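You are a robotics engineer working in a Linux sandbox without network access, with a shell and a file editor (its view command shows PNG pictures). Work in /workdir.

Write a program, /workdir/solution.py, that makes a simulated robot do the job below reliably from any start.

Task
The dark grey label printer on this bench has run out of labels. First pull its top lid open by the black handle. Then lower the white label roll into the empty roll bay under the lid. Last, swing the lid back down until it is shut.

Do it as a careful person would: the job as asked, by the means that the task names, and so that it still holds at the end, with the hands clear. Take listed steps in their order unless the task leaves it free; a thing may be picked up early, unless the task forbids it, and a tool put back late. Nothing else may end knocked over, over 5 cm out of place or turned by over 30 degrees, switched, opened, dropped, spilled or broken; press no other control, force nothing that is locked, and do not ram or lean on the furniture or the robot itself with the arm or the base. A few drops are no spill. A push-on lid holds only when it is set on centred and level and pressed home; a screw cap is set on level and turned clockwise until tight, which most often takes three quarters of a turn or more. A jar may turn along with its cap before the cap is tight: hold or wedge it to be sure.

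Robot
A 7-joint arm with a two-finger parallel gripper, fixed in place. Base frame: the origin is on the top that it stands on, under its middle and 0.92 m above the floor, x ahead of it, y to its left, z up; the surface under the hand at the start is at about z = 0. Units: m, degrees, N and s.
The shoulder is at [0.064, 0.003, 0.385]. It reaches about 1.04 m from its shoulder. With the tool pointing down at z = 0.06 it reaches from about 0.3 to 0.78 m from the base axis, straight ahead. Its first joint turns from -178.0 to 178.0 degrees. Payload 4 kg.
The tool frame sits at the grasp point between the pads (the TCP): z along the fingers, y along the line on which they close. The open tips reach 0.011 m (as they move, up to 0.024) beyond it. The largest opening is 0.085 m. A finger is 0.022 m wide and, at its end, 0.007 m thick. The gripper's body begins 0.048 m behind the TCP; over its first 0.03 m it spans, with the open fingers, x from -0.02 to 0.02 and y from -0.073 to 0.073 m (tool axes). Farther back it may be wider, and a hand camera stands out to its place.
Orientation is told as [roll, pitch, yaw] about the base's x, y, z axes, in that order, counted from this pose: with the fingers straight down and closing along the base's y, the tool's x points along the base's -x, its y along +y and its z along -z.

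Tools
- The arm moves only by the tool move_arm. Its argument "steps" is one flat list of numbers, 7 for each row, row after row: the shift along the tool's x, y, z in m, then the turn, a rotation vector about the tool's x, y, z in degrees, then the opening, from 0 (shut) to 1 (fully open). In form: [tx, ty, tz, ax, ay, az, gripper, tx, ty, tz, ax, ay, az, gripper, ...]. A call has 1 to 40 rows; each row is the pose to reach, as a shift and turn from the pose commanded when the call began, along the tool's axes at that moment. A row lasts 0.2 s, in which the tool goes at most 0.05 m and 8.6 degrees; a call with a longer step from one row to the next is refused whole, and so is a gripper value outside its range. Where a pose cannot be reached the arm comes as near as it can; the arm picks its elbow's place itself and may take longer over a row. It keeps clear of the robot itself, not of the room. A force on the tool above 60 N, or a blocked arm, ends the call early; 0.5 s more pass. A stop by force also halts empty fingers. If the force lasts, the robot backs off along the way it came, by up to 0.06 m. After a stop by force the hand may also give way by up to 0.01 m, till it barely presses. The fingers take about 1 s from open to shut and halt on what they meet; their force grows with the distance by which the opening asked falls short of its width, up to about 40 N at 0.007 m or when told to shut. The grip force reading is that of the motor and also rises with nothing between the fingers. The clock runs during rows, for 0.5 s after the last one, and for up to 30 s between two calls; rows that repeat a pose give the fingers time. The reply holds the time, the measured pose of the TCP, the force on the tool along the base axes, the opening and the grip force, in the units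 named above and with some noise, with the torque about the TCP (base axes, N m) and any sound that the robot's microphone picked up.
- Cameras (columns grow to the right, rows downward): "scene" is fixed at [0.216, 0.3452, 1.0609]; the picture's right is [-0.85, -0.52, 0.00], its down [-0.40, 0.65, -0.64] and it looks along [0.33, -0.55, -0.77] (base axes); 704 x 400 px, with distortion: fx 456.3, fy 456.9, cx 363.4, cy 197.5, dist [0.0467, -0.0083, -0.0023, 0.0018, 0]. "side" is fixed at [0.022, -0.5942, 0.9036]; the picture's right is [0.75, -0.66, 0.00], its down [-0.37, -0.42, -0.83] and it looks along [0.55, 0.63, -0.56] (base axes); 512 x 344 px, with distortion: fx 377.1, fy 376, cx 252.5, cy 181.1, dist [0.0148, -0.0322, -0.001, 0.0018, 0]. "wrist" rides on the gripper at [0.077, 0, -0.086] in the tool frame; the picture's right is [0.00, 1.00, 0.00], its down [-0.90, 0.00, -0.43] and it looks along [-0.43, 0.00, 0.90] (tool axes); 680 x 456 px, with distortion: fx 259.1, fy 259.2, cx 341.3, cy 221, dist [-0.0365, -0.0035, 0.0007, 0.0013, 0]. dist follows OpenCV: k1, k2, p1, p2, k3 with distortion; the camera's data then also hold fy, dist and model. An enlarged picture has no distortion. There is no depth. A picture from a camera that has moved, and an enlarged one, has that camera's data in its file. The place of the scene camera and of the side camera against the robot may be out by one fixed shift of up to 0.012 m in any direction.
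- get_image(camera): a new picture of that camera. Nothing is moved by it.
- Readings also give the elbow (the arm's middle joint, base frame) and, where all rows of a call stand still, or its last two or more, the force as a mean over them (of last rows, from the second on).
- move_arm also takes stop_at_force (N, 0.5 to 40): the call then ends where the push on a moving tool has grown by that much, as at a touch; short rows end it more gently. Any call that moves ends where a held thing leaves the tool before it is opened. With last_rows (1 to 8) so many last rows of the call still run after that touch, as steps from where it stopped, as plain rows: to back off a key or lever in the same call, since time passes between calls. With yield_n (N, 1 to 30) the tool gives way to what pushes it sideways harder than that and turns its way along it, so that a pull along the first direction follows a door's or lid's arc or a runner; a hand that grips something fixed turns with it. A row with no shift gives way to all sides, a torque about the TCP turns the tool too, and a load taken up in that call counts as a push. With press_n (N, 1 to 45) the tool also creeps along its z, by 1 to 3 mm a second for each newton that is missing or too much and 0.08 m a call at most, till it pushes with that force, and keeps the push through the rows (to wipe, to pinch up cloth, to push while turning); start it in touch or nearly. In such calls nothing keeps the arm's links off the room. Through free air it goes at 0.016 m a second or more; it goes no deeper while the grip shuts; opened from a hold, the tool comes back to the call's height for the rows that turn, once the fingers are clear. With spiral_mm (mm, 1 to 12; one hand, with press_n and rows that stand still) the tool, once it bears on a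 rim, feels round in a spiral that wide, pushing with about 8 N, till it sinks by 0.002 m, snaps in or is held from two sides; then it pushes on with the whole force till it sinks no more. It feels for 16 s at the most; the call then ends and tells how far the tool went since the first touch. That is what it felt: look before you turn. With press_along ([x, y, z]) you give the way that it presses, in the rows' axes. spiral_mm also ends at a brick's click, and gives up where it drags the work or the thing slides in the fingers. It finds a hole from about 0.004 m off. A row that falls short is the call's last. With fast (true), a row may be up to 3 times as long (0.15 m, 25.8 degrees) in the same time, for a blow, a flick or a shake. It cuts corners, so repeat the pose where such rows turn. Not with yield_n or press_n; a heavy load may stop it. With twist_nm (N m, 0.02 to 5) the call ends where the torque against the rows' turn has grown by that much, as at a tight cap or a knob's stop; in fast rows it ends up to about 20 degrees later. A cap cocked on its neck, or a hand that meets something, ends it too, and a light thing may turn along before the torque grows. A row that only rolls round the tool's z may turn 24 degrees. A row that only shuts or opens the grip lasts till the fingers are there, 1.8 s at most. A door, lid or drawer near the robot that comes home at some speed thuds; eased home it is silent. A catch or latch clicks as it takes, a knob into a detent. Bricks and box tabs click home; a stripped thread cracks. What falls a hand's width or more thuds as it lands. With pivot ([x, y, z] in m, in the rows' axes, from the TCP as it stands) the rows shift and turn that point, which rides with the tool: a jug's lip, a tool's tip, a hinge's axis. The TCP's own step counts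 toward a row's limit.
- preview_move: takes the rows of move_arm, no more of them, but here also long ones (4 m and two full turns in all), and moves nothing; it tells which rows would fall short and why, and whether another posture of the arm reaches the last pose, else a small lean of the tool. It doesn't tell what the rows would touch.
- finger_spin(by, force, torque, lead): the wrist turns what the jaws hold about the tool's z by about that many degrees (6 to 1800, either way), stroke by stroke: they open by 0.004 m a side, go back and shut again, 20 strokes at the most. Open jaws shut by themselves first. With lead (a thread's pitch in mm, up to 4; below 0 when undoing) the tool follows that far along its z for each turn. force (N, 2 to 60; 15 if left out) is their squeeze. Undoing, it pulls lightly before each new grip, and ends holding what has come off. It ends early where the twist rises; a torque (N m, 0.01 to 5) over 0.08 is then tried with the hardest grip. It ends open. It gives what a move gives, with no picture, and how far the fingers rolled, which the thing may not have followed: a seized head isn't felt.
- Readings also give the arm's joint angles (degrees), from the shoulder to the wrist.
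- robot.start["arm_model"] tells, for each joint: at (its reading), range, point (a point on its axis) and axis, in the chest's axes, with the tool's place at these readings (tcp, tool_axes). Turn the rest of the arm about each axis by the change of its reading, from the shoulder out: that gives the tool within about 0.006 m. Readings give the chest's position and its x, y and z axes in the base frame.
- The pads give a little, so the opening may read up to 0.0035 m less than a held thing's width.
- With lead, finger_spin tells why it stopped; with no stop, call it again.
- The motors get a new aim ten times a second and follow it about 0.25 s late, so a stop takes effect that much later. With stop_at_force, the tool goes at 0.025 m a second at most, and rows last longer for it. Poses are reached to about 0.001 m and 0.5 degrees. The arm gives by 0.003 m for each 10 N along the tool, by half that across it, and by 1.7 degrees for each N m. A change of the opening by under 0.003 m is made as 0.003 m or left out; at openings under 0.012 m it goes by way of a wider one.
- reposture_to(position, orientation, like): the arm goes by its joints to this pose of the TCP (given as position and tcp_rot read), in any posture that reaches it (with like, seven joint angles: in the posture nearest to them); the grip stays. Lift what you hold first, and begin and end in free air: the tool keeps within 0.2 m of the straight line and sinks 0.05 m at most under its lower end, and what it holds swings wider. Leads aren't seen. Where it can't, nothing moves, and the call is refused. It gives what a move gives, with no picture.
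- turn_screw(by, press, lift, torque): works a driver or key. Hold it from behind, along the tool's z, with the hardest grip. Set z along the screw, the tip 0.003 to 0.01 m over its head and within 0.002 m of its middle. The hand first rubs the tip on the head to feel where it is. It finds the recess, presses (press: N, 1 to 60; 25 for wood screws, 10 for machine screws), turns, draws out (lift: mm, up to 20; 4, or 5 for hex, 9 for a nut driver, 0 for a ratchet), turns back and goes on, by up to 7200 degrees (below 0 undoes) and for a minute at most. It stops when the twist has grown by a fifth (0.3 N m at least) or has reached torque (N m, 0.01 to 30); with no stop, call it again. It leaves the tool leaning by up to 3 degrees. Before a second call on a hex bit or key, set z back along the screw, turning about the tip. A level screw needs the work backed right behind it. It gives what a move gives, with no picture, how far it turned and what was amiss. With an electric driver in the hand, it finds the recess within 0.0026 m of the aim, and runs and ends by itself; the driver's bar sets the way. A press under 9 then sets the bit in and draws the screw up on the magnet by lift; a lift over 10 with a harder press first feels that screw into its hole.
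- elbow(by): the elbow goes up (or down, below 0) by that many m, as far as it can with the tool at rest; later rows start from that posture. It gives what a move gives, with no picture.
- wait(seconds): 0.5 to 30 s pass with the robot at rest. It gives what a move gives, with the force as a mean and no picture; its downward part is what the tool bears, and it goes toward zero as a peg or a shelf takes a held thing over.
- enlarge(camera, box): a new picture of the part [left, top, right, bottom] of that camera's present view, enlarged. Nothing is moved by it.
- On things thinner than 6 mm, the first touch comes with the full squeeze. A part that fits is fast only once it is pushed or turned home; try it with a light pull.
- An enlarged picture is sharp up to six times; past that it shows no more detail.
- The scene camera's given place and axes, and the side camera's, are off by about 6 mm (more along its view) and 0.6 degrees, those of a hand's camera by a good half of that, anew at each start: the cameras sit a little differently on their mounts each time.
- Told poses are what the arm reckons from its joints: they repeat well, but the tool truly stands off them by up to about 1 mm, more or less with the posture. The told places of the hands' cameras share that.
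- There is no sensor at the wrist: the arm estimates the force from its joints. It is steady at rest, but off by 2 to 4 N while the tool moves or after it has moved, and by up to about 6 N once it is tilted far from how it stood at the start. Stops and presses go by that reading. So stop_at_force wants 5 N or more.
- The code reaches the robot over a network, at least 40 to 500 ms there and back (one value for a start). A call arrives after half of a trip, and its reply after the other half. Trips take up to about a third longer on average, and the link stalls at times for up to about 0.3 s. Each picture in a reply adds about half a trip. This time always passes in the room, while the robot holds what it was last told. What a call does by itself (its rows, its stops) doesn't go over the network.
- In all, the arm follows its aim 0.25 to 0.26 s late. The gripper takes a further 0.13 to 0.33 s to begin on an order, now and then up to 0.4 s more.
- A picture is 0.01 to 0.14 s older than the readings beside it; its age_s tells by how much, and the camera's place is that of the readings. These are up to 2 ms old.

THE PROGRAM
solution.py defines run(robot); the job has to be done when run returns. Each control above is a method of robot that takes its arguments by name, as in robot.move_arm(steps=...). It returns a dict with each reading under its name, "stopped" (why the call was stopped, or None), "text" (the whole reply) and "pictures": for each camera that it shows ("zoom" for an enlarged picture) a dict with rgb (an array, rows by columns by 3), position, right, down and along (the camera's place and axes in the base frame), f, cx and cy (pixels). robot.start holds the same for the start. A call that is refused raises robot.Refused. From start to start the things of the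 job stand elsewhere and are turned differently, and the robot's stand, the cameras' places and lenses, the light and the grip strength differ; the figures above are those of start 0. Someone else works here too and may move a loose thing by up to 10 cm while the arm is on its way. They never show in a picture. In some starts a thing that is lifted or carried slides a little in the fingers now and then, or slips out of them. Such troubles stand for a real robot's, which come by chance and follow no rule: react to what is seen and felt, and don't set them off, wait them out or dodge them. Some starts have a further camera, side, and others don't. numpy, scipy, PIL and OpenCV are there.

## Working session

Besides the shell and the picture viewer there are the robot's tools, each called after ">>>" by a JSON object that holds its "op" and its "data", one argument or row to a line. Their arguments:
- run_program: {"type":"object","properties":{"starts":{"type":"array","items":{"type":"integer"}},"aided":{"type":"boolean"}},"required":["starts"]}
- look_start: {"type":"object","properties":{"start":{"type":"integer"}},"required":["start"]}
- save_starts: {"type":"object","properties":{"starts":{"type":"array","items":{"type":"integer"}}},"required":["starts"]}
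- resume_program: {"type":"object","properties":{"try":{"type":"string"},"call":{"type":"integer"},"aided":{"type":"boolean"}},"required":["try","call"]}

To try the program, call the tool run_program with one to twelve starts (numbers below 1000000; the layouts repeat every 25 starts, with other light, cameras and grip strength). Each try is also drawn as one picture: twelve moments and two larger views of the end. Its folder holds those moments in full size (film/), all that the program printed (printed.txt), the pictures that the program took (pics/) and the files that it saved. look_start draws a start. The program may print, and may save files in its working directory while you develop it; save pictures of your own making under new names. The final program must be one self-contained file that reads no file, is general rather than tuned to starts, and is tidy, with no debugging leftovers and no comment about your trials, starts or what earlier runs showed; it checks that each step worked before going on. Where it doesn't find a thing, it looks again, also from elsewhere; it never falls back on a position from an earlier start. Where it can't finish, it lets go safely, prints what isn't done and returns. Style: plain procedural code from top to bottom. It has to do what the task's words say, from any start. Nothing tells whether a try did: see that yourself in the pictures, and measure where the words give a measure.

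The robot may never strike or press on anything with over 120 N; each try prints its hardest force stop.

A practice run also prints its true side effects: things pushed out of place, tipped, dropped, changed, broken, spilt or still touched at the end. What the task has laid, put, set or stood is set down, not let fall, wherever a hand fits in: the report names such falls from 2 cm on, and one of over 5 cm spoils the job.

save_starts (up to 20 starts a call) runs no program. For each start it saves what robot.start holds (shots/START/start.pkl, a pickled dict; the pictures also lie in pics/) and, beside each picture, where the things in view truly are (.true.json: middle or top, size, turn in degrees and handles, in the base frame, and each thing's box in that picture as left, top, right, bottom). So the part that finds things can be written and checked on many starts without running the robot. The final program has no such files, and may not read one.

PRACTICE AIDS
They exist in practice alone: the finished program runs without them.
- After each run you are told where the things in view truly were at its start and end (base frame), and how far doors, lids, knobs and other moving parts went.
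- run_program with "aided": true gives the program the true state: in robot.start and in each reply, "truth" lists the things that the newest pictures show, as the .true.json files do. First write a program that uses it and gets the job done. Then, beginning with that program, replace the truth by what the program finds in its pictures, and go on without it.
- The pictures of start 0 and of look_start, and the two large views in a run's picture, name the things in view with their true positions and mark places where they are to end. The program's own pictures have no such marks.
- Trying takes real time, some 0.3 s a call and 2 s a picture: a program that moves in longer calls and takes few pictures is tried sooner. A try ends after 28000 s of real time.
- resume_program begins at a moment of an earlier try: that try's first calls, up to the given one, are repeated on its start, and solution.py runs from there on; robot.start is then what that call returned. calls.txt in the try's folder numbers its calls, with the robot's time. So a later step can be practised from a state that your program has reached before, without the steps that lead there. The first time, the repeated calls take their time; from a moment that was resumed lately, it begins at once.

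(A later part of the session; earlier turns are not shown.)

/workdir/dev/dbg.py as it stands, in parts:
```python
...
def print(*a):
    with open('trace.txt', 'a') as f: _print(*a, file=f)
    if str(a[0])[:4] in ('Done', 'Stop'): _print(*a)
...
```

>>> {"op": "run_program", "data": {
  "starts": [1,2,3,4,5,6,7,8,9,10,11,12],
  "aided": true
}}

```text
start 1: the program ran to its end; ended at 166 s after 69 calls; force stops 0; side effects: none; picture: runs/013_start1/film.png
truly, at the start (base frame, m): invoice label printer lid middle [0.516, 0.403, 0.261], turned to -0.0 degrees (shut 0.0, open 100.0); label roll middle [0.29, -0.13, 0.052], turned -123.0 degrees
truly, at the end (base frame, m): invoice label printer lid middle [0.516, 0.403, 0.261], turned to -0.0 degrees (shut 0.0, open 100.0); label roll middle [0.521, 0.396, 0.142], turned 28.0 degrees
truly, parts that move: invoice label printer lid turns from 0 (shut) to 100 (open) degrees: -0 at the start, -0 to 90.9 on the way, -0 at the end
Done: the roll stands in the bay and the lid is shut.

start 2: the program ran to its end; ended at 165 s after 64 calls; force stops 0; side effects: none; picture: runs/013_start2/film.png
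truly, at the start (base frame, m): invoice label printer lid middle [0.587, 0.191, 0.261], turned to -0.0 degrees (shut 0.0, open 100.0); label roll middle [0.324, 0.058, 0.052], turned -71.0 degrees
truly, at the end (base frame, m): invoice label printer lid middle [0.587, 0.191, 0.261], turned to -0.0 degrees (shut 0.0, open 100.0); label roll middle [0.595, 0.184, 0.142], turned 50.0 degrees
truly, parts that move: invoice label printer lid turns from 0 (shut) to 100 (open) degrees: -0 at the start, -0 to 87.8 on the way, -0 at the end
Done: the roll stands in the bay and the lid is shut.

start 3: the program ran to its end; ended at 186 s after 84 calls; force stops 0; side effects: none; picture: runs/013_start3/film.png
truly, at the start (base frame, m): invoice label printer lid middle [0.445, 0.304, 0.261], turned to -0.0 degrees (shut 0.0, open 100.0); label roll middle [0.685, 0.15, 0.052], turned -170.0 degrees
truly, at the end (base frame, m): invoice label printer lid middle [0.445, 0.304, 0.261], turned to -0.0 degrees (shut 0.0, open 100.0); label roll middle [0.455, 0.312, 0.142], turned 130.0 degrees
truly, parts that move: invoice label printer lid turns from 0 (shut) to 100 (open) degrees: -0 at the start, -0 to 90.7 on the way, -0 at the end
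Done: the roll stands in the bay and the lid is shut.

start 4: the program ran to its end; ended at 191 s after 82 calls; force stops 0; side effects: none; picture: runs/013_start4/film.png
truly, at the start (base frame, m): invoice label printer lid middle [0.657, 0.191, 0.261], turned to -0.0 degrees (shut 0.0, open 100.0); label roll middle [0.515, -0.106, 0.052], turned 125.0 degrees
truly, at the end (base frame, m): invoice label printer lid middle [0.657, 0.191, 0.261], turned to -0.0 degrees (shut 0.0, open 100.0); label roll middle [0.665, 0.182, 0.142], turned -175.0 degrees
truly, parts that move: invoice label printer lid turns from 0 (shut) to 100 (open) degrees: -0 at the start, -0 to 90.6 on the way, -0 at the end
Done: the roll stands in the bay and the lid is shut.

start 5: the program ran to its end; ended at 181 s after 81 calls; force stops 0; side effects: none; picture: runs/013_start5/film.png
truly, at the start (base frame, m): invoice label printer lid middle [0.53, 0.1, 0.261], turned to -0.0 degrees (shut 0.0, open 100.0); label roll middle [0.571, -0.28, 0.052], turned 158.0 degrees
truly, at the end (base frame, m): invoice label printer lid middle [0.53, 0.1, 0.261], turned to -0.0 degrees (shut 0.0, open 100.0); label roll middle [0.54, 0.1, 0.142], turned 97.0 degrees; invoice label printer power switch middle [0.222, 0.162, 0.151], turned to -0.0 degrees (shut 0.0, open 90.0)
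truly, parts that move: invoice label printer lid turns from 0 (shut) to 100 (open) degrees: -0 at the start, -0 to 90.2 on the way, -0 at the end; invoice label printer power switch turns from 0 (shut) to 90 (open) degrees: -0 at the start, -0 to -0 on the way, -0 at the end
Done: the roll stands in the bay and the lid is shut.

start 6: the program ran to its end; ended at 254 s after 117 calls; force stops 0; side effects: none; picture: runs/013_start6/film.png
truly, at the start (base frame, m): invoice label printer lid middle [0.516, -0.233, 0.261], turned to -0.0 degrees (shut 0.0, open 100.0); label roll middle [0.008, -0.814, 0.052], turned -9.0 degrees
truly, at the end (base frame, m): invoice label printer lid middle [0.516, -0.233, 0.261], turned to -0.0 degrees (shut 0.0, open 100.0); label roll middle [0.525, -0.241, 0.142], turned 126.0 degrees; invoice label printer roll bay top [0.525, -0.242, 0.09], turned -135.0 degrees
truly, parts that move: invoice label printer lid turns from 0 (shut) to 100 (open) degrees: -0 at the start, -0 to 90 on the way, -0 at the end
Done: the roll stands in the bay and the lid is shut.

start 7: the program ran to its end; ended at 193 s after 87 calls; force stops 0; side effects: none; picture: runs/013_start7/film.png
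truly, at the start (base frame, m): invoice label printer lid middle [0.445, 0.304, 0.261], turned to -0.0 degrees (shut 0.0, open 100.0); label roll middle [0.59, 0.016, 0.052], turned 172.0 degrees
truly, at the end (base frame, m): invoice label printer lid middle [0.445, 0.304, 0.261], turned to -0.0 degrees (shut 0.0, open 100.0); label roll middle [0.455, 0.314, 0.142], turned 127.0 degrees
truly, parts that move: invoice label printer lid turns from 0 (shut) to 100 (open) degrees: -0 at the start, -0 to 90.5 on the way, -0 at the end; invoice label printer power switch turns from 0 (shut) to 90 (open) degrees: -0 at the start, -0 to -0 on the way, -0 at the end
Done: the roll stands in the bay and the lid is shut.

start 8: the program ran to its end; ended at 144 s after 65 calls; force stops 0; side effects: none; picture: runs/013_start8/film.png
truly, at the start (base frame, m): invoice label printer lid middle [0.545, -0.375, 0.261], turned to -0.0 degrees (shut 0.0, open 100.0); label roll middle [0.382, 0.069, 0.052], turned 30.0 degrees
truly, at the end (base frame, m): invoice label printer lid middle [0.545, -0.375, 0.261], turned to -0.0 degrees (shut 0.0, open 100.0); label roll middle [0.537, -0.384, 0.142], turned 15.0 degrees
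truly, parts that move: invoice label printer lid turns from 0 (shut) to 100 (open) degrees: -0 at the start, -0 to 91.2 on the way, -0 at the end
Done: the roll stands in the bay and the lid is shut.

start 9: the program ran to its end; ended at 189 s after 83 calls; force stops 0; side effects: none; picture: runs/013_start9/film.png
truly, at the start (base frame, m): invoice label printer lid middle [0.445, 0.304, 0.261], turned to -0.0 degrees (shut 0.0, open 100.0); label roll middle [0.745, -0.049, 0.052], turned -175.0 degrees
truly, at the end (base frame, m): invoice label printer lid middle [0.445, 0.304, 0.261], turned to -0.0 degrees (shut 0.0, open 100.0); label roll middle [0.453, 0.313, 0.142], turned -39.0 degrees; invoice label printer print button middle [0.233, 0.091, 0.151], slid to -0.0 (shut 0.0, open 0.004); invoice label printer power switch middle [0.184, 0.13, 0.151], turned to -0.0 degrees (shut 0.0, open 90.0)
truly, parts that move: invoice label printer lid turns from 0 (shut) to 100 (open) degrees: -0 at the start, -0 to 90.7 on the way, -0 at the end; invoice label printer print button slides from 0 (shut) to 4 (open) mm: -0 at the start, -0 to -0 on the way, -0 at the end; invoice label printer power switch turns from 0 (shut) to 90 (open) degrees: -0 at the start, -0 to -0 on the way, -0 at the end
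Done: the roll stands in the bay and the lid is shut.

start 10: the program ran to its end; ended at 209 s after 84 calls; force stops 0; side effects: none; picture: runs/013_start10/film.png
truly, at the start (base frame, m): invoice label printer lid middle [0.445, 0.304, 0.261], turned to -0.0 degrees (shut 0.0, open 100.0); label roll middle [0.581, -0.197, 0.052], turned -83.0 degrees
truly, at the end (base frame, m): invoice label printer lid middle [0.445, 0.304, 0.261], turned to -0.0 degrees (shut 0.0, open 100.0); label roll middle [0.455, 0.312, 0.142], turned 66.0 degrees; invoice label printer print button middle [0.233, 0.091, 0.151], slid to -0.0 (shut 0.0, open 0.004); invoice label printer power switch middle [0.184, 0.13, 0.151], turned to -0.0 degrees (shut 0.0, open 90.0)
truly, parts that move: invoice label printer lid turns from 0 (shut) to 100 (open) degrees: -0 at the start, -0 to 90.7 on the way, -0 at the end; invoice label printer print button slides from 0 (shut) to 4 (open) mm: -0 at the start, -0 to -0 on the way, -0 at the end; invoice label printer power switch turns from 0 (shut) to 90 (open) degrees: -0 at the start, -0 to -0 on the way, -0 at the end
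Done: the roll stands in the bay and the lid is shut.

start 11: the program ran to its end; ended at 253 s after 118 calls; force stops 0; side effects: none; picture: runs/013_start11/film.png
truly, at the start (base frame, m): invoice label printer lid middle [0.304, 0.516, 0.261], turned to -0.0 degrees (shut 0.0, open 100.0); label roll middle [0.837, -0.06, 0.052], turned -60.0 degrees
truly, at the end (base frame, m): invoice label printer lid middle [0.304, 0.516, 0.261], turned to -0.0 degrees (shut 0.0, open 100.0); label roll middle [0.312, 0.525, 0.142], turned 73.0 degrees; invoice label printer power switch middle [0.042, 0.342, 0.151], turned to -0.0 degrees (shut 0.0, open 90.0)
truly, parts that move: invoice label printer lid turns from 0 (shut) to 100 (open) degrees: -0 at the start, -0 to 90.2 on the way, -0 at the end; invoice label printer print button slides from 0 (shut) to 4 (open) mm: -0 at the start, -0 to -0 on the way, -0 at the end; invoice label printer power switch turns from 0 (shut) to 90 (open) degrees: -0 at the start, -0 to -0 on the way, -0 at the end
Done: the roll stands in the bay and the lid is shut.

start 12: the program ran to its end; ended at 160 s after 66 calls; force stops 0; side effects: none; picture: runs/013_start12/film.png
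truly, at the start (base frame, m): invoice label printer lid middle [0.516, 0.333, 0.261], turned to -0.0 degrees (shut 0.0, open 100.0); label roll middle [0.348, 0.016, 0.052], turned 8.0 degrees
truly, at the end (base frame, m): invoice label printer lid middle [0.516, 0.333, 0.261], turned to -0.0 degrees (shut 0.0, open 100.0); label roll middle [0.525, 0.326, 0.142], turned 128.0 degrees
truly, parts that move: invoice label printer lid turns from 0 (shut) to 100 (open) degrees: -0 at the start, -0 to 91.5 on the way, -0 at the end
Done: the roll stands in the bay and the lid is shut.
```

```bash
cd /workdir; ls runs/013_start1; cat > dev/sum.py <<'E'
import sys,re,glob,ast
import numpy as np
for run in sorted(glob.glob(sys.argv[1]),key=lambda r:int(r.split('start')[1])):
    f=glob.glob(run+'/**/trace.txt',recursive=True)
    if not f: print(run,'no trace'); continue
    L=open(f[0]).read().split('\n'); out=[]; lid=None; roll=None; piv=None; held=False; lastp=None; rel=[]
    for l in L:
        if l.startswith('TRUE') and 'pivot' in l: d=ast.literal_eval(l[5:]); piv=d['pivot']; ang=np.degrees(np.arctan2(d['axis'][1],d['axis'][0]))
        m=re.search(r' p(\[[^]]*\])',l)
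        if m: lastp=np.array(ast.literal_eval(m.group(1)))
        m=re.search(r'TRUE lid (\S+)',l)
        if m: lid=float(m.group(1))
        m=re.search(r'op([\d.]+)/([\d.]+)',l)
        if m: held=0.03<float(m.group(1))<0.05 and float(m.group(2))>10; ff=m.group(2)
        m=re.search(r'TRUE roll (\(.*\))',l)
        if m:
            r=ast.literal_eval(m.group(1))
            if held: rel.append(f"{1000*(lastp[2]-r[0][2]-0.052):.0f}"+(f"/{r[1]}°" if r[1]>1 else ''))
            elif roll is not None and np.linalg.norm(np.array(r[0])-roll[0])>0.012 and not washeld: out.append(f"MOVED@{l.split()[0]} {roll[0]}->{r[0]} tilt{r[1]}")
            roll=r; washeld=held
        if l.startswith('#   printer') and piv:
            v=[float(x) for x in re.findall(r'-?[\d.]+(?:e-?\d+)?',l)]; out.append(f"P err {1000*(v[0]-piv[0]):.1f},{1000*(v[1]-piv[1]):.1f},{1000*v[2]:.1f},{v[5]-ang:.2f}°")
        if l.startswith('# fit_lid'): fl=re.findall(r'-?[\d.]+',l); nf=locals().get('nf',0)+1; best=max(locals().get('best',(0,0)),(float(fl[0]),float(fl[1])))
        if l.startswith('# measure_lid'): out.append(f"lid {lid}:{best[1]:.1f}({best[0]:.2f}{',hi' if nf>1 else ''})"); nf=0; best=(0,0)
        if 'STOP' in l and 'changed by as much' not in l: out.append('STOP@'+l.split()[0]+' '+l.split('STOP')[1][:40])
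        if 'out of reach' in l: out.append('SHORT@'+l.split()[0])
        if 'REFUSED' in l: out.append('REFUSED@'+l.split()[0])
        if re.match(r'# (find_route|measure_roll|reach_lid|measure_held|roll_is_in_bay|plan_finger_stroke) -> (None|False)',l): out.append(l[2:].replace(' -> ','='))
        if l.startswith('# draw_in'): out.append('drawn')
        if l.startswith('Stop'): out.append(l)
    print(run[5:],'|',' | '.join(out),'| grip',' '.join(rel))
E
python3 dev/sum.py 'runs/013*'
```

```text
calls.txt
film
film.png
pics
printed.txt
solution.py
trace.txt
views.pkl
013_start1 | P err -0.7,1.8,1.2,-0.18° | lid 90.9:91.3(0.55) | lid -0.0:0.5(0.85) | grip -7 -7 -7 -7 -7 -9/2° -9/3° -8 -7
013_start2 | P err 0.6,1.2,0.0,0.14° | lid 87.6:88.0(0.83) | lid -0.0:0.6(0.91) | grip -9 -9 -9 -9 -9 -9 -8
013_start3 | P err -1.5,0.2,-0.2,0.32° | lid 69.6:69.4(0.94,hi) | lid 90.7:90.9(0.75) | lid 64.2:64.3(0.83) | lid -0.0:0.4(0.83) | grip -9 -9 -8 -9 2 8 9 8 8
013_start4 | P err -0.7,0.2,0.9,-0.02° | lid 77.3:77.4(0.83) | lid 90.6:90.6(0.69) | lid 70.3:70.2(0.81) | lid -0.0:0.4(0.50) | grip -7 -7 -6 -7 -7 -6
013_start5 | P err -1.3,1.1,-0.0,0.23° | lid 69.7:70.4(0.67) | lid 90.2:90.3(0.75) | lid 63.5:63.8(0.78) | lid -0.0:-0.0(0.65) | grip -8 -7 -1 -1 -1 -2 -1 -4
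013_start6 | P err -0.4,2.4,-0.5,0.58° | lid 69.7:69.9(0.65) | lid 90.0:90.2(0.67) | drawn | drawn | lid 63.1:63.5(0.69) | lid -0.0:-0.1(0.69,hi) | grip -4 -1 -8 -8 -8 -8 -8 -9 -8 -8 -8 -8 -8 -8
013_start7 | P err -0.3,0.1,-0.2,-0.04° | lid 69.7:69.7(0.94,hi) | lid 90.5:90.9(0.75) | lid 64.3:64.1(0.90) | lid -0.0:1.0(0.57,hi) | grip -8 -9 -9 -8 -8 -8
013_start8 | P err -0.8,0.8,0.5,-0.29° | lid 91.2:91.4(0.65) | lid -0.0:-0.1(0.88) | grip -9 -8 -9 -9 -8 -9 -8 -8
013_start9 | P err -0.7,1.3,0.2,0.30° | lid 69.9:69.8(0.93,hi) | lid 90.7:90.9(0.74) | lid 64.2:64.2(0.88) | lid -0.0:-0.0(0.60) | grip -8 -7 -9 -2 -2 -2 -3 -2
013_start10 | P err 0.9,-1.0,0.2,-0.19° | lid 70.1:69.8(0.74,hi) | lid 90.7:90.8(0.67) | lid 64.1:64.1(0.92) | lid -0.0:0.0(0.67) | grip -9 -10 -9 -12/7° -16/14° -5/2° -6 -6
013_start11 | P err -0.3,0.0,0.7,0.08° | lid 65.7:66.0(0.62) | lid 90.2:90.4(0.71) | drawn | REFUSED@81 | reach_lid=False | lid 90.2:-4.2(0.52,hi) | lid 90.2:89.9(0.57,hi) | lid 59.6:59.6(0.80) | lid -0.0:0.3(0.69) | grip -6 -3 -7 -7 -7 -8 -8 -7 -8 -8 0
013_start12 | P err 0.4,2.0,0.1,-0.12° | lid 91.5:91.4(0.72) | lid -0.0:0.6(0.55) | grip -8 -8 -8 -8 -8 -7 -8 -7
```

```bash
cd /workdir; wc -l dev/p*.py; cat dev/p1.py dev/p2.py
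```

```text
  200 dev/p1.py
  202 dev/p2.py
  196 dev/p3.py
  384 dev/p4.py
  982 total
"""Load the label printer: pull the lid open, stand the roll in the bay, shut the lid.

Poses are 4 x 4 matrices in the base frame; units are m, degrees and N.
Printer frame: on the bench under the middle of the hinge, x along the hinge, y to the front.
Roll frame: in the middle of the end face that is gripped, z out of that face.
"""
from itertools import islice, product
from types import SimpleNamespace

import cv2
import numpy as np
from scipy.optimize import least_squares
from scipy.sparse.csgraph import dijkstra
from scipy.spatial.transform import Rotation

X, Y, Z = np.eye(3)

PRINTER_HALF_WIDTH, PRINTER_LENGTH, PRINTER_TOP = 0.14, 0.433, 0.27
FRONT_TOP, FRONT_ROUNDING = 0.261, 0.011
LID_LENGTH, LID_THICKNESS, LID_BEVEL = 0.279, 0.018, 0.0075
HANDLE = (0.0, 0.25, 0.03)              # middle of the bar, from the hinge
BAR_THICKNESS = 0.011
BAY_MIDDLE, BAY_FLOOR, BAY_RIM = 0.128, 0.09, 0.25
ROLL_RADIUS, ROLL_HEIGHT, CORE_RADIUS = 0.055, 0.104, 0.022
ROLL_WALL, WALL_MIDDLE = 0.039, 0.0355  # as the jaws hold it, with one finger in the core
FULL_OPENING = 0.085


class Stuck(Exception):
    """A step cannot be finished."""


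# ---------------------------------------------------------------- poses

def shift(x=0.0, y=0.0, z=0.0):
    pose = np.eye(4)
    pose[:3, 3] = x, y, z
    return pose


def turn(axis, degrees):
    pose = np.eye(4)
    pose[:3, :3] = cv2.Rodrigues(np.asarray(axis, float) * np.radians(degrees))[0]
    return pose


DOWN = turn(Y, 180)                     # the tool with its fingers straight down


def inverse(pose):
    return np.linalg.inv(pose)


def place(pose, points):
    return np.asarray(points) @ pose[:3, :3].T + pose[:3, 3]


def as_step(pose):
    """A pose as six numbers: its shift and its rotation vector."""
    return np.r_[pose[:3, 3], Rotation.from_matrix(pose[:3, :3]).as_rotvec(degrees=True)]


def from_step(step):
    return shift(*step[:3]) @ turn(step[3:], 1.0)


def between(start, end, length, angle):
    """Poses along the straight way to end, at most length and angle apart."""
    step = as_step(inverse(start) @ end)
    count = int(max(np.linalg.norm(step[:3]) / length, np.linalg.norm(step[3:]) / angle)) + 1
    return [start @ from_step(step * i / count) for i in range(1, count + 1)]


def tool_pose(reading):
    pose = shift(*reading["position"])
    pose[:3, :3] = Rotation.from_euler("xyz", reading["tcp_rot"], degrees=True).as_matrix()
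    return pose @ DOWN


def lid_pose(printer, angle):
    return printer @ shift(z=PRINTER_TOP) @ turn(X, angle)


def angle_between(a, b):
    return np.degrees(np.arctan2(np.linalg.norm(np.cross(a, b)), a @ b))


# ---------------------------------------------------------------- the arm and its room

def read_arm(start):
    model = start["arm_model"]
    chest = shift(*start["chest position"])
    chest[:3, :3] = np.transpose(start["chest axes"])
    tool = shift(*model["tcp"])
    tool[:3, :3] = Rotation.from_matrix(np.transpose(model["tool_axes"])).as_matrix()
    axes = np.array(model["axis"]) @ chest[:3, :3].T
    low, high = np.transpose(model["range"])
    spare = np.array([8, 5, 8, 8, 8, 3, 8])
    return SimpleNamespace(at=np.array(model["at"]), low=low + spare, high=high - spare,
                           points=place(chest, model["point"]), tool=chest @ tool,
                           axes=axes / np.linalg.norm(axes, axis=1, keepdims=True))


def forward(arm, joints):
    """The tool's pose, and a point on each joint's axis with that axis."""
    chain, points, axes = np.eye(4), [], []
    for point, axis, angle in zip(arm.points, arm.axes, joints - arm.at):
        points.append(place(chain, point))
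        axes.append(chain[:3, :3] @ axis)
        link = turn(axis, angle)
        link[:3, 3] = point - link[:3, :3] @ point
        chain = chain @ link
    return chain @ arm.tool, np.array(points), np.array(axes)


def solve_joints(arm, pose, joints, hold_elbow=False):
    """Joint angles near the given ones that put the tool at pose, or None."""
    for _ in range(30):
        tool, points, axes = forward(arm, joints)
        twist = cv2.Rodrigues(pose[:3, :3] @ tool[:3, :3].T)[0].ravel()
        error = np.r_[pose[:3, 3] - tool[:3, 3], 0.3 * twist]
        if np.linalg.norm(error) < 3e-4:
            return joints
        jacobian = np.vstack([np.cross(axes, tool[:3, 3] - points).T, 0.3 * axes.T])
        if hold_elbow:
            jacobian[:, 2] = 0
        change = np.degrees(jacobian.T @ np.linalg.solve(jacobian @ jacobian.T + 1e-4 * np.eye(6), error))
        joints = joints + change * min(1.0, 25 / np.abs(change).max())
    return None


def balls(start, end, count):
    """A row of balls, each (x, y, z, radius)."""
    return np.linspace(start, end, count)


def finger_tip(width):
    """How far the tips reach beyond the TCP at this opening."""
    return np.sqrt(0.0575 ** 2 - (width / 2 - 0.0055) ** 2) - 0.033


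def hand_shape(width):
    """Balls that outline the hand, in the tool frame."""
    tip, pad = finger_tip(width), width / 2
    parts = [balls((0, 0, -0.125, 0.04), (0, 0, -0.31, 0.05), 9),
             balls((0, -0.025, -0.075, 0.02), (0, 0.025, -0.075, 0.02), 3),
             balls((0.08, -0.01, -0.1, 0.022), (0.08, 0.01, -0.1, 0.022), 2),
             balls((0.06, -0.03, -0.155, 0.022), (0.06, 0.03, -0.155, 0.022), 3),
             balls((-0.045, 0, -0.1, 0.02), (-0.045, 0, -0.115, 0.02), 2)]
    outline = np.array([(0.011, pad, tip, 0), (0.011, pad + 0.007, tip, 0),
                        (0.007, pad + 0.0135, tip - 0.006, 0), (0.0135, pad + 0.032, tip - 0.05, 0),
                        (0.0135, 0.063 + 0.14 * width, -0.072, 0)])
    finger = np.vstack([balls(a, b, n) for a, b, n in zip(outline, outline[1:], (2, 2, 12, 8))])
    return np.vstack(parts + [finger * (x, y, 1, 1) for x, y in product((1, -1), repeat=2)])


def place_balls(pose, shape):
    return np.c_[place(pose, shape[:, :3]), shape[:, 3]]


def arm_shape(arm, joints, hand):
    """Balls that outline the moving part of the robot, in the base frame."""
    tool, points, _ = forward(arm, joints)
    shoulder, elbow, wrist = points[[1, 3, 5]]
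    return np.vstack([balls((*shoulder, 0.055), (*elbow, 0.06), 10),
                      balls((*elbow, 0.06), (*wrist, 0.06), 9), place_balls(tool, hand)])


def box_gap(shape, pose, low, high, bevel=0.0):
    """The least distance from any of the balls to a box."""
    low, high = np.array(low) + bevel, np.array(high) - bevel
    beyond = np.abs(place(inverse(pose), shape[:, :3]) - (low + high) / 2) - (high - low) / 2
    distance = np.linalg.norm(np.maximum(beyond, 0), axis=1) + np.minimum(beyond.max(axis=1), 0)
    return (distance - bevel - shape[:, 3]).min()


def lid_gap(shape, lid):
    return box_gap(shape, lid, (-PRINTER_HALF_WIDTH, 0, -LID_THICKNESS),
                   (PRINTER_HALF_WIDTH, LID_LENGTH, 0), LID_BEVEL)


def room_gap(rig, shape, lid_angle=None):
    """The least distance to the bench, the robot's stand and mast, and the printer's fixed parts;
    with a lid angle, to the lid and its handle too."""
    base, half = np.eye(4), PRINTER_HALF_WIDTH
    gaps = [(shape[:, 2] - shape[:, 3]).min(),
            box_gap(shape, base, (-0.11, -0.13, 0), (0.12, 0.23, 0.11)),
            box_gap(shape, base, (0.01, -0.05, 0), (0.11, 0.05, 0.27)),
            box_gap(shape, base, (-0.085, 0.145, 0), (-0.035, 0.195, 0.8), 0.02),
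            box_gap(shape, base, (-0.11, 0.11, 0.75), (0.0, 0.23, 0.92), 0.02)]
    if rig.printer is not None:
        gaps += [box_gap(shape, rig.printer, (-half, 0, 0), (half, LID_LENGTH, BAY_RIM)),
                 box_gap(shape, rig.printer, (-half, LID_LENGTH, 0), (half, PRINTER_LENGTH, FRONT_TOP)),
                 box_gap(shape, rig.printer, (-0.09, PRINTER_LENGTH, 0), (0.09, PRINTER_LENGTH + 0.05, 0.19))]
        if lid_angle is not None:
            lid = lid_pose(rig.printer, lid_angle)
            gaps += [lid_gap(shape, lid), box_gap(shape, lid, (-0.056, 0.244, 0), (0.056, 0.256, 0.036))]
    return min(gaps)


# ---------------------------------------------------------------- pictures

def read_view(rig, picture, name):
    """A picture with its camera's pose, and a mask of the pixels that the robot does not hide."""
    pose = shift(*picture["position"])
    pose[:3, :3] = Rotation.from_matrix(np.c_[picture["right"], picture["down"], picture["along"]]).as_matrix()
    lens = np.array([[picture["f"], 0, picture["cx"]], [0, picture.get("fy", picture["f"]), picture["cy"]], [0, 0, 1]])
    view = SimpleNamespace(rgb=np.asarray(picture["rgb"], np.float32), pose=pose, lens=lens, wrist=name == "wrist",
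                           distortion=np.array(picture.get("dist", np.zeros(5)), float))
    hidden = np.zeros(view.rgb.shape[:2], np.uint8)
    shape = arm_shape(rig.arm, np.array(rig.now["joint angles"]), hand_shape(rig.now["opening"]))
    depths = place(inverse(pose), shape[:, :3])[:, 2]
    for pixel, depth, radius in zip(project(view, shape[:, :3]), depths, shape[:, 3]):
        if depth > radius + 0.02 and np.abs(pixel).max() < 2000:
            size = picture["f"] * (radius + 0.005) / depth
            cv2.circle(hidden, (int(pixel[0]), int(pixel[1])), int(size) + 1, 1, -1)
    if view.wrist:
        hidden[int(0.72 * len(hidden)):] = 1
        view.pose = pose @ rig.mount
    view.free = 1 - hidden.astype(np.float32)
    return view


def project(view, points, mount=np.eye(4)):
    """The pixels at which points show; far off the picture for those outside the field of view."""
    local = place(inverse(view.pose @ mount), points)
    depth = np.maximum(local[..., 2], 1e-6)
    x, y = local[..., 0] / depth, local[..., 1] / depth
    k1, k2, p1, p2, k3 = view.distortion
    r2 = x * x + y * y
    radial = 1 + r2 * (k1 + r2 * (k2 + r2 * k3))
    u = x * radial + 2 * p1 * x * y + p2 * (r2 + 2 * x * x)
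    v = y * radial + 2 * p2 * x * y + p1 * (r2 + 2 * y * y)
    pixels = np.stack([u, v], axis=-1) * view.lens.diagonal()[:2] + view.lens[:2, 2]
    return np.where(r2[..., None] < 3.5, pixels, -9999.0)


def sample(image, pixels):
    """An image's values at a two-dimensional array of pixels; zero outside the image."""
    return cv2.remap(image, pixels.astype(np.float32), None, cv2.INTER_LINEAR)


def level_grid(middle, half, cell, height):
    steps = np.arange(-half, half + cell / 2, cell)
    x, y = np.meshgrid(middle[0] + steps, middle[1] + steps)
    return np.stack([x, y, np.full_like(x, height)], axis=-1)


def guess_printer(views, rejected):
    """Where a printer-sized block is dark in all the views. Front and back may be swapped."""
    cell, dark, seen = 0.01, 1.0, 0.0
    for view in views:
        value, level = view.rgb.max(axis=2), np.percentile(view.rgb.max(axis=2), 75)
        grey = (value < 0.65 * level) & (np.ptp(view.rgb, axis=2) < 0.08 * level + 0.22 * value)
        light = cv2.blur((~grey) * view.free, (3, 3))
        for height in (0.03, 0.14, 0.26):
            grid = level_grid((0, 0), 1.2, cell, height)
            pixels = project(view, grid)
            dark = dark * (1 - 0.6 * sample(light, pixels))
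            seen = seen + sample(view.free, pixels) / 3
    solid = (dark * np.clip(seen / 2, 0, 1)).astype(np.float32)
    distance = np.linalg.norm(grid[..., :2], axis=2)
    allowed = (distance > 0.3) & (distance < 0.95)
    for point in rejected:
        allowed &= np.linalg.norm(grid[..., :2] - point[:2], axis=2) > 0.15
    best_score, best = -1.0, None
    for heading in range(0, 180, 5):
        local = np.abs(place(turn(Z, -heading), level_grid((0, 0), 0.34, cell, 0)))
        beyond = np.maximum(local[..., 0] - PRINTER_HALF_WIDTH, local[..., 1] - PRINTER_LENGTH / 2)
        inside, around = beyond < 0, (beyond > 0) & (beyond < 0.05)
        score = cv2.filter2D(solid, -1, inside / inside.sum() - 0.7 * around / around.sum()) * allowed
        if score.max() > best_score:
            x, y, _ = grid.reshape(-1, 3)[score.argmax()]
            best_score, best = score.max(), shift(x, y) @ turn(Z, heading) @ shift(y=-PRINTER_LENGTH / 2)
    return best


def guess_rolls(view, height, middle=(0, 0), half=1.1):
    """Middles of white rings with a dark core that lie level at this height, with their scores."""
    cell = 0.004
    grid = level_grid(middle, half, cell, height)
    pixels = project(view, grid)
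    white = sample(view.rgb.min(axis=2), pixels)
    free = sample(view.free, pixels)
    local = level_grid((0, 0), 0.08, cell, 0)
    radius, sector = np.hypot(local[..., 0], local[..., 1]), np.arctan2(local[..., 1], local[..., 0]) // (np.pi / 4)

    def mean_over(image, area):
        return cv2.filter2D(image, -1, area / area.sum())

    ring = np.min([mean_over(white, (radius > 0.029) & (radius < 0.046) & (sector == s)) for s in range(-4, 4)], axis=0)
    outside = np.sort([mean_over(white, (radius > 0.064) & (radius < 0.078) & (sector == s)) for s in range(-4, 4)], axis=0)
    core = mean_over(white, radius < 0.015)
    score = (ring - np.maximum(core, 0.8 * outside[1])) / (ring + 40) * (mean_over(free, radius < 0.02) > 0.9)
    peaks = (score == cv2.dilate(score, np.ones((15, 15)))) & (score > 0.2)
    return list(zip(score[peaks], grid[peaks]))


def bevelled_box(low, high, profile):
    """Corners of a box whose edges follow a profile of (sideways, upright) insets."""
    low, high, corners = np.array(low), np.array(high), []
    for signs, (side, up) in product(product((1, -1), repeat=3), profile):
        for inset in ((side, profile[0][0], up), (profile[0][0], side, up)):
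            corners.append((low + high) / 2 + np.array(signs) * ((high - low) / 2 - inset))
    return np.array(corners)


def circle(radius, z, count=48):
    angles = np.linspace(0, 2 * np.pi, count, endpoint=False)
    return np.c_[radius * np.cos(angles), radius * np.sin(angles), np.full(count, z)]


LID_CORNERS = bevelled_box((-PRINTER_HALF_WIDTH, 0, -LID_THICKNESS), (PRINTER_HALF_WIDTH, LID_LENGTH, 0),
                           [(LID_BEVEL, 0), (0, LID_BEVEL)])
PRINTER_CORNERS = np.vstack([
    LID_CORNERS + (0, 0, PRINTER_TOP),
    bevelled_box((-PRINTER_HALF_WIDTH, LID_LENGTH, 0), (PRINTER_HALF_WIDTH, PRINTER_LENGTH, FRONT_TOP),
                 [FRONT_ROUNDING * (1 - np.array([np.sin(a), np.cos(a)])) for a in np.linspace(0, np.pi / 2, 5)]),
    [(-PRINTER_HALF_WIDTH, 0, 0), (PRINTER_HALF_WIDTH, 0, 0)]])

BAR_CORNERS = np.vstack([circle(BAR_THICKNESS / 2, x, 12) for x in (-0.04, 0.04)])[:, ::-1] + HANDLE
ROLL_CORNERS = np.vstack([circle(ROLL_RADIUS, 0), circle(ROLL_RADIUS, -ROLL_HEIGHT)])

# A model has convex bodies, each with the sign of the step in brightness out of its outline (0: either).
# Only the outline beyond the given coordinates counts.
PRINTER_MODEL = SimpleNamespace(bodies=[(PRINTER_CORNERS, 1)], channel=np.max, spacing=0.008, beyond=(-1, -1, 0.06))
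LID_MODEL = SimpleNamespace(bodies=[(LID_CORNERS, 0), (BAR_CORNERS, 1)], channel=np.max, spacing=0.004,
                            beyond=(-1, 0.12, -1))
ROLL_MODEL = SimpleNamespace(bodies=[(ROLL_CORNERS, -1), (circle(CORE_RADIUS, 0), 1)], channel=np.min, spacing=0.003,
                             beyond=(-1, -1, -1))


def match_outline(view, model, pose, mount, search):
    """Look across a model's outline for its edges, up to search pixels to either side.

    Gives the outline's points in view, the directions across it, the edges' pixels and their contrast.
    """
    points, alongs, signs = [], [], []
    for corners, sign in model.bodies:
        local = place(inverse(view.pose @ mount) @ pose, corners)
        flat = local[:, :2] / np.maximum(local[:, 2:], 0.01)
        ring = corners[cv2.convexHull(flat.astype(np.float32), returnPoints=False).ravel()]
        for a, b in zip(ring, np.roll(ring, -1, axis=0)):
            count = int(np.linalg.norm(b - a) / model.spacing + 0.5)
            points += [a + (b - a) * (i + 0.5) / count for i in range(count)]
            alongs += [(b - a) * 0.01] * count
            signs += [[sign]] * count
    points, signs = np.array(points), np.array(signs)
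    pixels = project(view, place(pose, points), mount)
    across = (project(view, place(pose, points + alongs), mount) - pixels) @ [[0, -1], [1, 0]]
    across /= np.linalg.norm(across, axis=1, keepdims=True) + 1e-9
    offsets = np.arange(-search - 1.5, search + 1.6, 0.5)
    lines = pixels[:, None] + offsets[:, None] * across[:, None]
    profile = sample(cv2.GaussianBlur(model.channel(view.rgb, axis=2), (0, 0), 0.7), lines)
    rise = profile[:, 4:] - profile[:, :-4]
    rise = np.where(signs, signs * rise, np.abs(rise))
    peak = rise[:, 1:-1].argmax(axis=1) + 1
    before, contrast, after = (rise[np.arange(len(rise)), peak + i] for i in (-1, 0, 1))
    found = offsets[2:][peak] + np.clip(0.25 * (before - after) / np.minimum(before - 2 * contrast + after, -1e-3), -1, 1)
    shown = (sample(view.free, lines).min(axis=1) > 0.99) & (points > model.beyond).all(axis=1)
    return points[shown], across[shown], (pixels + found[:, None] * across)[shown], contrast[shown]


def fit_model(views, model, pose, spread, mount_spread=(0,) * 6, searches=(16, 8, 4, 2)):
    """Fit a model's pose, and a correction to the wrist camera's mount, to the edges in some views.

    The spreads say how far off each of the six numbers of the two poses may be (0: not at all).
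    Gives both, and the share of the outline in view that lies on an edge.
    """
    spread, state = np.r_[spread, mount_spread], np.zeros(12)

    def unpack(state):
        return pose @ from_step((state * spread)[:6]), from_step((state * spread)[6:])

    def misses(state, matches):
        body, mount = unpack(state)
        return np.concatenate([((project(view, place(body, points), mount) - edges) * across).sum(axis=1)
                               .clip(-50, 50) * (contrast > 8)
                               for view, (points, across, edges, contrast) in zip(views, matches)])

    for search in searches:
        matches = [match_outline(view, model, *unpack(state), search) for view in views]
        state = least_squares(lambda s: np.r_[0.15 * search * np.arctan(2 * misses(s, matches) / search), s],
                              state, max_nfev=25).x
    matches = [match_outline(view, model, *unpack(state), 3) for view in views]
    good = (np.abs(misses(state, matches)) < 1.5) & (np.concatenate([m[3] for m in matches]) > 8)
    return *unpack(state), good.sum() / max(len(good), 40)


def handle_contrast(views, printer):
    """How much darker than the lid it is where the shut lid's handle and front gap should be."""
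    ratios = []
    for view, (y, z, half) in product(views, [(HANDLE[1], PRINTER_TOP + HANDLE[2], 0.035),
                                              (LID_LENGTH + 0.001, PRINTER_TOP - 0.012, 0.11)]):
        strip = np.array([[(x, y + dy, z) for x in np.linspace(-half, half, 20)] for dy in (-0.004, 0, 0.004, -0.013)])
        pixels = project(view, place(printer, strip))
        if sample(view.free, pixels).min() > 0.99:
            values = sample(view.rgb.max(axis=2), pixels).mean(axis=1)
            ratios.append(1 - values[:3].min() / values[3])
    return np.mean(ratios) if ratios else 0.0
```

```bash
cd /workdir; cat dev/p3.py
```

```text
# ---------------------------------------------------------------- planning

def allowed(rig, joints, hand, margin, lid_angle):
    """Whether a posture lies within the joints' ranges and keeps clear of the known room."""
    return (joints is not None and np.all(joints > rig.arm.low) and np.all(joints < rig.arm.high)
            and room_gap(rig, arm_shape(rig.arm, joints, hand), lid_angle) > margin)


def postures(rig, pose, hand, margin, lid_angle):
    """Allowed postures for a tool pose, the most upright elbow first."""
    wrist = place(pose, (0, 0, -0.31)) - rig.arm.points[1]
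    if np.linalg.norm(wrist) > 0.74:
        return
    for elbow in (0, 25, -25, 50, -50):
        joints = np.array([np.degrees(np.arctan2(wrist[1], wrist[0])), 25, elbow, 70, 0, 60, 0])
        seen_from_tool = inverse(forward(rig.arm, joints)[0]) @ pose
        joints[6] = -np.degrees(np.arctan2(seen_from_tool[1, 0], seen_from_tool[0, 0]))
        joints = solve_joints(rig.arm, pose, joints, hold_elbow=True)
        if joints is not None and allowed(rig, (joints + 180) % 360 - 180, hand, margin, lid_angle):
            yield (joints + 180) % 360 - 180


def strain(joints):
    """How awkward a posture is: the elbow swung out, or joints near their ends."""
    easy = np.clip(joints, (-120, -20, 0, 25, -70, -100, -120), (120, 72, 0, 125, 70, 100, 120))
    return np.abs(joints - easy) @ (1, 2, 0.5, 2, 0.5, 2, 1)


def strain_along(rig, joints, way, margin):
    """The worst strain as the arm follows a list of (lid angle, tool pose); infinite if its links can't."""
    worst = 0.0
    for lid_angle, pose in way:
        joints = solve_joints(rig.arm, pose, joints)
        if not allowed(rig, joints, np.array([(0, 0, -0.25, 0.05)]), margin, lid_angle):
            return np.inf
        worst = max(worst, strain(joints))
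    return worst


def easiest_start(rig, way, hand, margin):
    """The least strain with which a way can be followed and the posture to begin it in, or None."""
    lid_angle, first = way[0]
    options = [(strain_along(rig, joints, way, margin), joints) for joints in postures(rig, first, hand, 0.008, lid_angle)]
    return min((option for option in options if option[0] < np.inf), key=lambda option: option[0], default=None)


def way_points(rig, joints):
    """Postures that may serve to get away from this one: with the tool lifted, and with the arm drawn up."""
    tool = forward(rig.arm, joints)[0]
    lifted = [solve_joints(rig.arm, shift(x, y, z) @ tool, joints) for z in (0.07, 0.17, 0.3)
              for x, y in ((0, 0), (0.05, 0), (-0.05, 0), (0, 0.05), (0, -0.05))]
    lifted += [joints - (0, lift, 0, 0, 0, 0, 0) for lift in (6, 15)]
    drawn_up = [np.array([joints[0] + swing, shoulder, 0, elbow, 0, 180 - shoulder - elbow, joints[6]])
                for swing in (0, 25, -25) for shoulder, elbow in ((-8, 88), (8, 60), (15, 75), (25, 45))]
    return lifted + drawn_up


def find_route(rig, start, goal, hand):
    """Postures to pass on the way to the goal so that the arm keeps clear, or None."""
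    ends = [arm_shape(rig.arm, joints, hand) for joints in (start, goal)]
    end_gaps = [room_gap(rig, shape, rig.lid) for shape in ends]

    def keeps_off(joints):
        shape = arm_shape(rig.arm, joints, hand)
        near_ends = [gap - 0.003 + 0.12 * np.linalg.norm(shape[-1] - end[-1]) for gap, end in zip(end_gaps, ends)]
        return room_gap(rig, shape, rig.lid) > min(0.04, *near_ends)

    def clear(a, b):
        line = np.linspace(a, b, int(np.abs(b - a).max() / 2) + 2)
        return all(map(keeps_off, line[4::8])) and all(map(keeps_off, line))

    if clear(start, goal):
        return [goal]
    nodes = np.array([start, goal] + [joints for joints in way_points(rig, start) + way_points(rig, goal)
                                      if allowed(rig, joints, hand, 0, rig.lid) and keeps_off(joints)])
    lengths, passed = np.linalg.norm(nodes[:, None] - nodes, axis=2) + 20, set()
    while (onward := dijkstra(lengths, indices=1, return_predecessors=True)[1])[0] >= 0:
        route = [0]
        while route[-1] != 1:
            route.append(onward[route[-1]])
        for a, b in zip(route, route[1:]):
            if (a, b) not in passed and not clear(nodes[a], nodes[b]):
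                lengths[a, b] = lengths[b, a] = np.inf
                break
            passed.add((a, b))
        else:
            return nodes[route[1:]]
    return None


# ---------------------------------------------------------------- moving

def take_reading(rig, reply, aim):
    """Note a reply and the pose now commanded. Tells whether the call ran to its end."""
    rig.now = reply
    done = not reply["stopped"] and not any(key.startswith("out of reach") for key in reply)
    rig.aim = aim if done else tool_pose(reply)
    return done


def move(rig, poses, width=None, speed=0.15, **options):
    """Move the tool along straight lines through the poses. Tells whether it got to the last."""
    rig.width = rig.width if width is None else width
    path = [rig.aim]
    for pose in poses:
        path += between(path[-1], pose, 0.2 * speed, 6)
    for first in range(1, len(path), 40):
        part = path[first:first + 40]
        rows = [np.r_[as_step(inverse(rig.aim) @ pose), rig.width / FULL_OPENING] for pose in part]
        if not take_reading(rig, rig.robot.move_arm(steps=np.ravel(rows).tolist(), **options), part[-1]):
            return False
    return True


def set_jaws(rig, width):
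    """Open or shut the jaws where they are. Gives the opening reached."""
    move(rig, [rig.aim], width)
    return rig.now["opening"]


def grips(rig, width, within):
    return abs(rig.now["opening"] - width) < within and rig.now["finger_force"] > 10


def carried_shape(rig):
    """The hand, with the roll if it holds it."""
    hand = hand_shape(rig.now["opening"])
    if rig.held is None:
        return hand
    rims = [np.c_[circle(ROLL_RADIUS, z, 16), np.zeros(16)] for z in np.linspace(0, -ROLL_HEIGHT, 7)]
    return np.vstack([place_balls(rig.held, np.vstack(rims)), hand])


def travel(rig, pose, goal):
    """Go by the joints to a pose in the given posture, round what is in the way. Tells whether it got there."""
    joints = np.array(rig.now["joint angles"])
    route = find_route(rig, joints, goal, carried_shape(rig))
    if route is None:
        return False
    for target in route:
        count = int(np.abs((target - joints) / (45, 35, 45, 45, 60, 60, 120)).max()) + 1
        for joints in np.linspace(joints, target, count + 1)[1:]:
            aim = pose if np.allclose(joints, goal) else forward(rig.arm, joints)[0]
            angles = Rotation.from_matrix((aim @ DOWN)[:3, :3]).as_euler("xyz", degrees=True)
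            try:
                reply = rig.robot.reposture_to(position=aim[:3, 3].tolist(), orientation=angles.tolist(),
                                               like=joints.tolist())
            except rig.robot.Refused:
                return False
            if not take_reading(rig, reply, aim):
                return False
    return True


def look(rig, camera="wrist"):
    if camera == "wrist":
        rig.now = rig.robot.wait(seconds=0.5)
    return read_view(rig, rig.robot.get_image(camera=camera)["pictures"][camera], camera)


def look_at(rig, target, distance, headings):
    """A view of the target from about this far above it, with the hand turned to one of the headings."""
    outward = target[:2] - rig.arm.points[0, :2]
    sideways = np.array([outward[1], -outward[0], 0]) / np.linalg.norm(outward)
    sight = np.array([-0.14, 0, 0.99])
    for lean, farther, heading in product((0, 12, 24, 40), (0, 0.08, 0.16), headings):
        spot = (0.077, 0, -0.086) + (distance + farther) * sight
        pose = shift(*target) @ turn(sideways, lean) @ turn(Z, heading) @ DOWN @ shift(*-spot)
        joints = next(postures(rig, pose, hand_shape(FULL_OPENING), 0.03, rig.lid), None)
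        if joints is not None and travel(rig, pose, joints):
            return look(rig)
    return None


def heading_of(pose):
    return np.degrees(np.arctan2(pose[1, 0], pose[0, 0]))


def nearest_first(rig, headings):
    """Headings of the hand in the order of how far they are from the present one."""
    return sorted(headings, key=lambda heading: -(turn(Z, heading) @ DOWN)[:3, 0] @ rig.aim[:3, 0])


def look_around(rig):
    """Views from the fixed cameras, and then from the wrist, high over one part of the bench after another."""
    for camera in rig.fixed_cameras:
        yield look(rig, camera)
    yield look(rig)
    for bearing in (0, -45, -90, -135, 45, 80):
        joints = np.array([bearing, 10, 0, 50, 0, 105, 0.0])
        if travel(rig, forward(rig.arm, joints)[0], joints):
            yield look(rig)
            for camera in rig.fixed_cameras:
                yield look(rig, camera)
```

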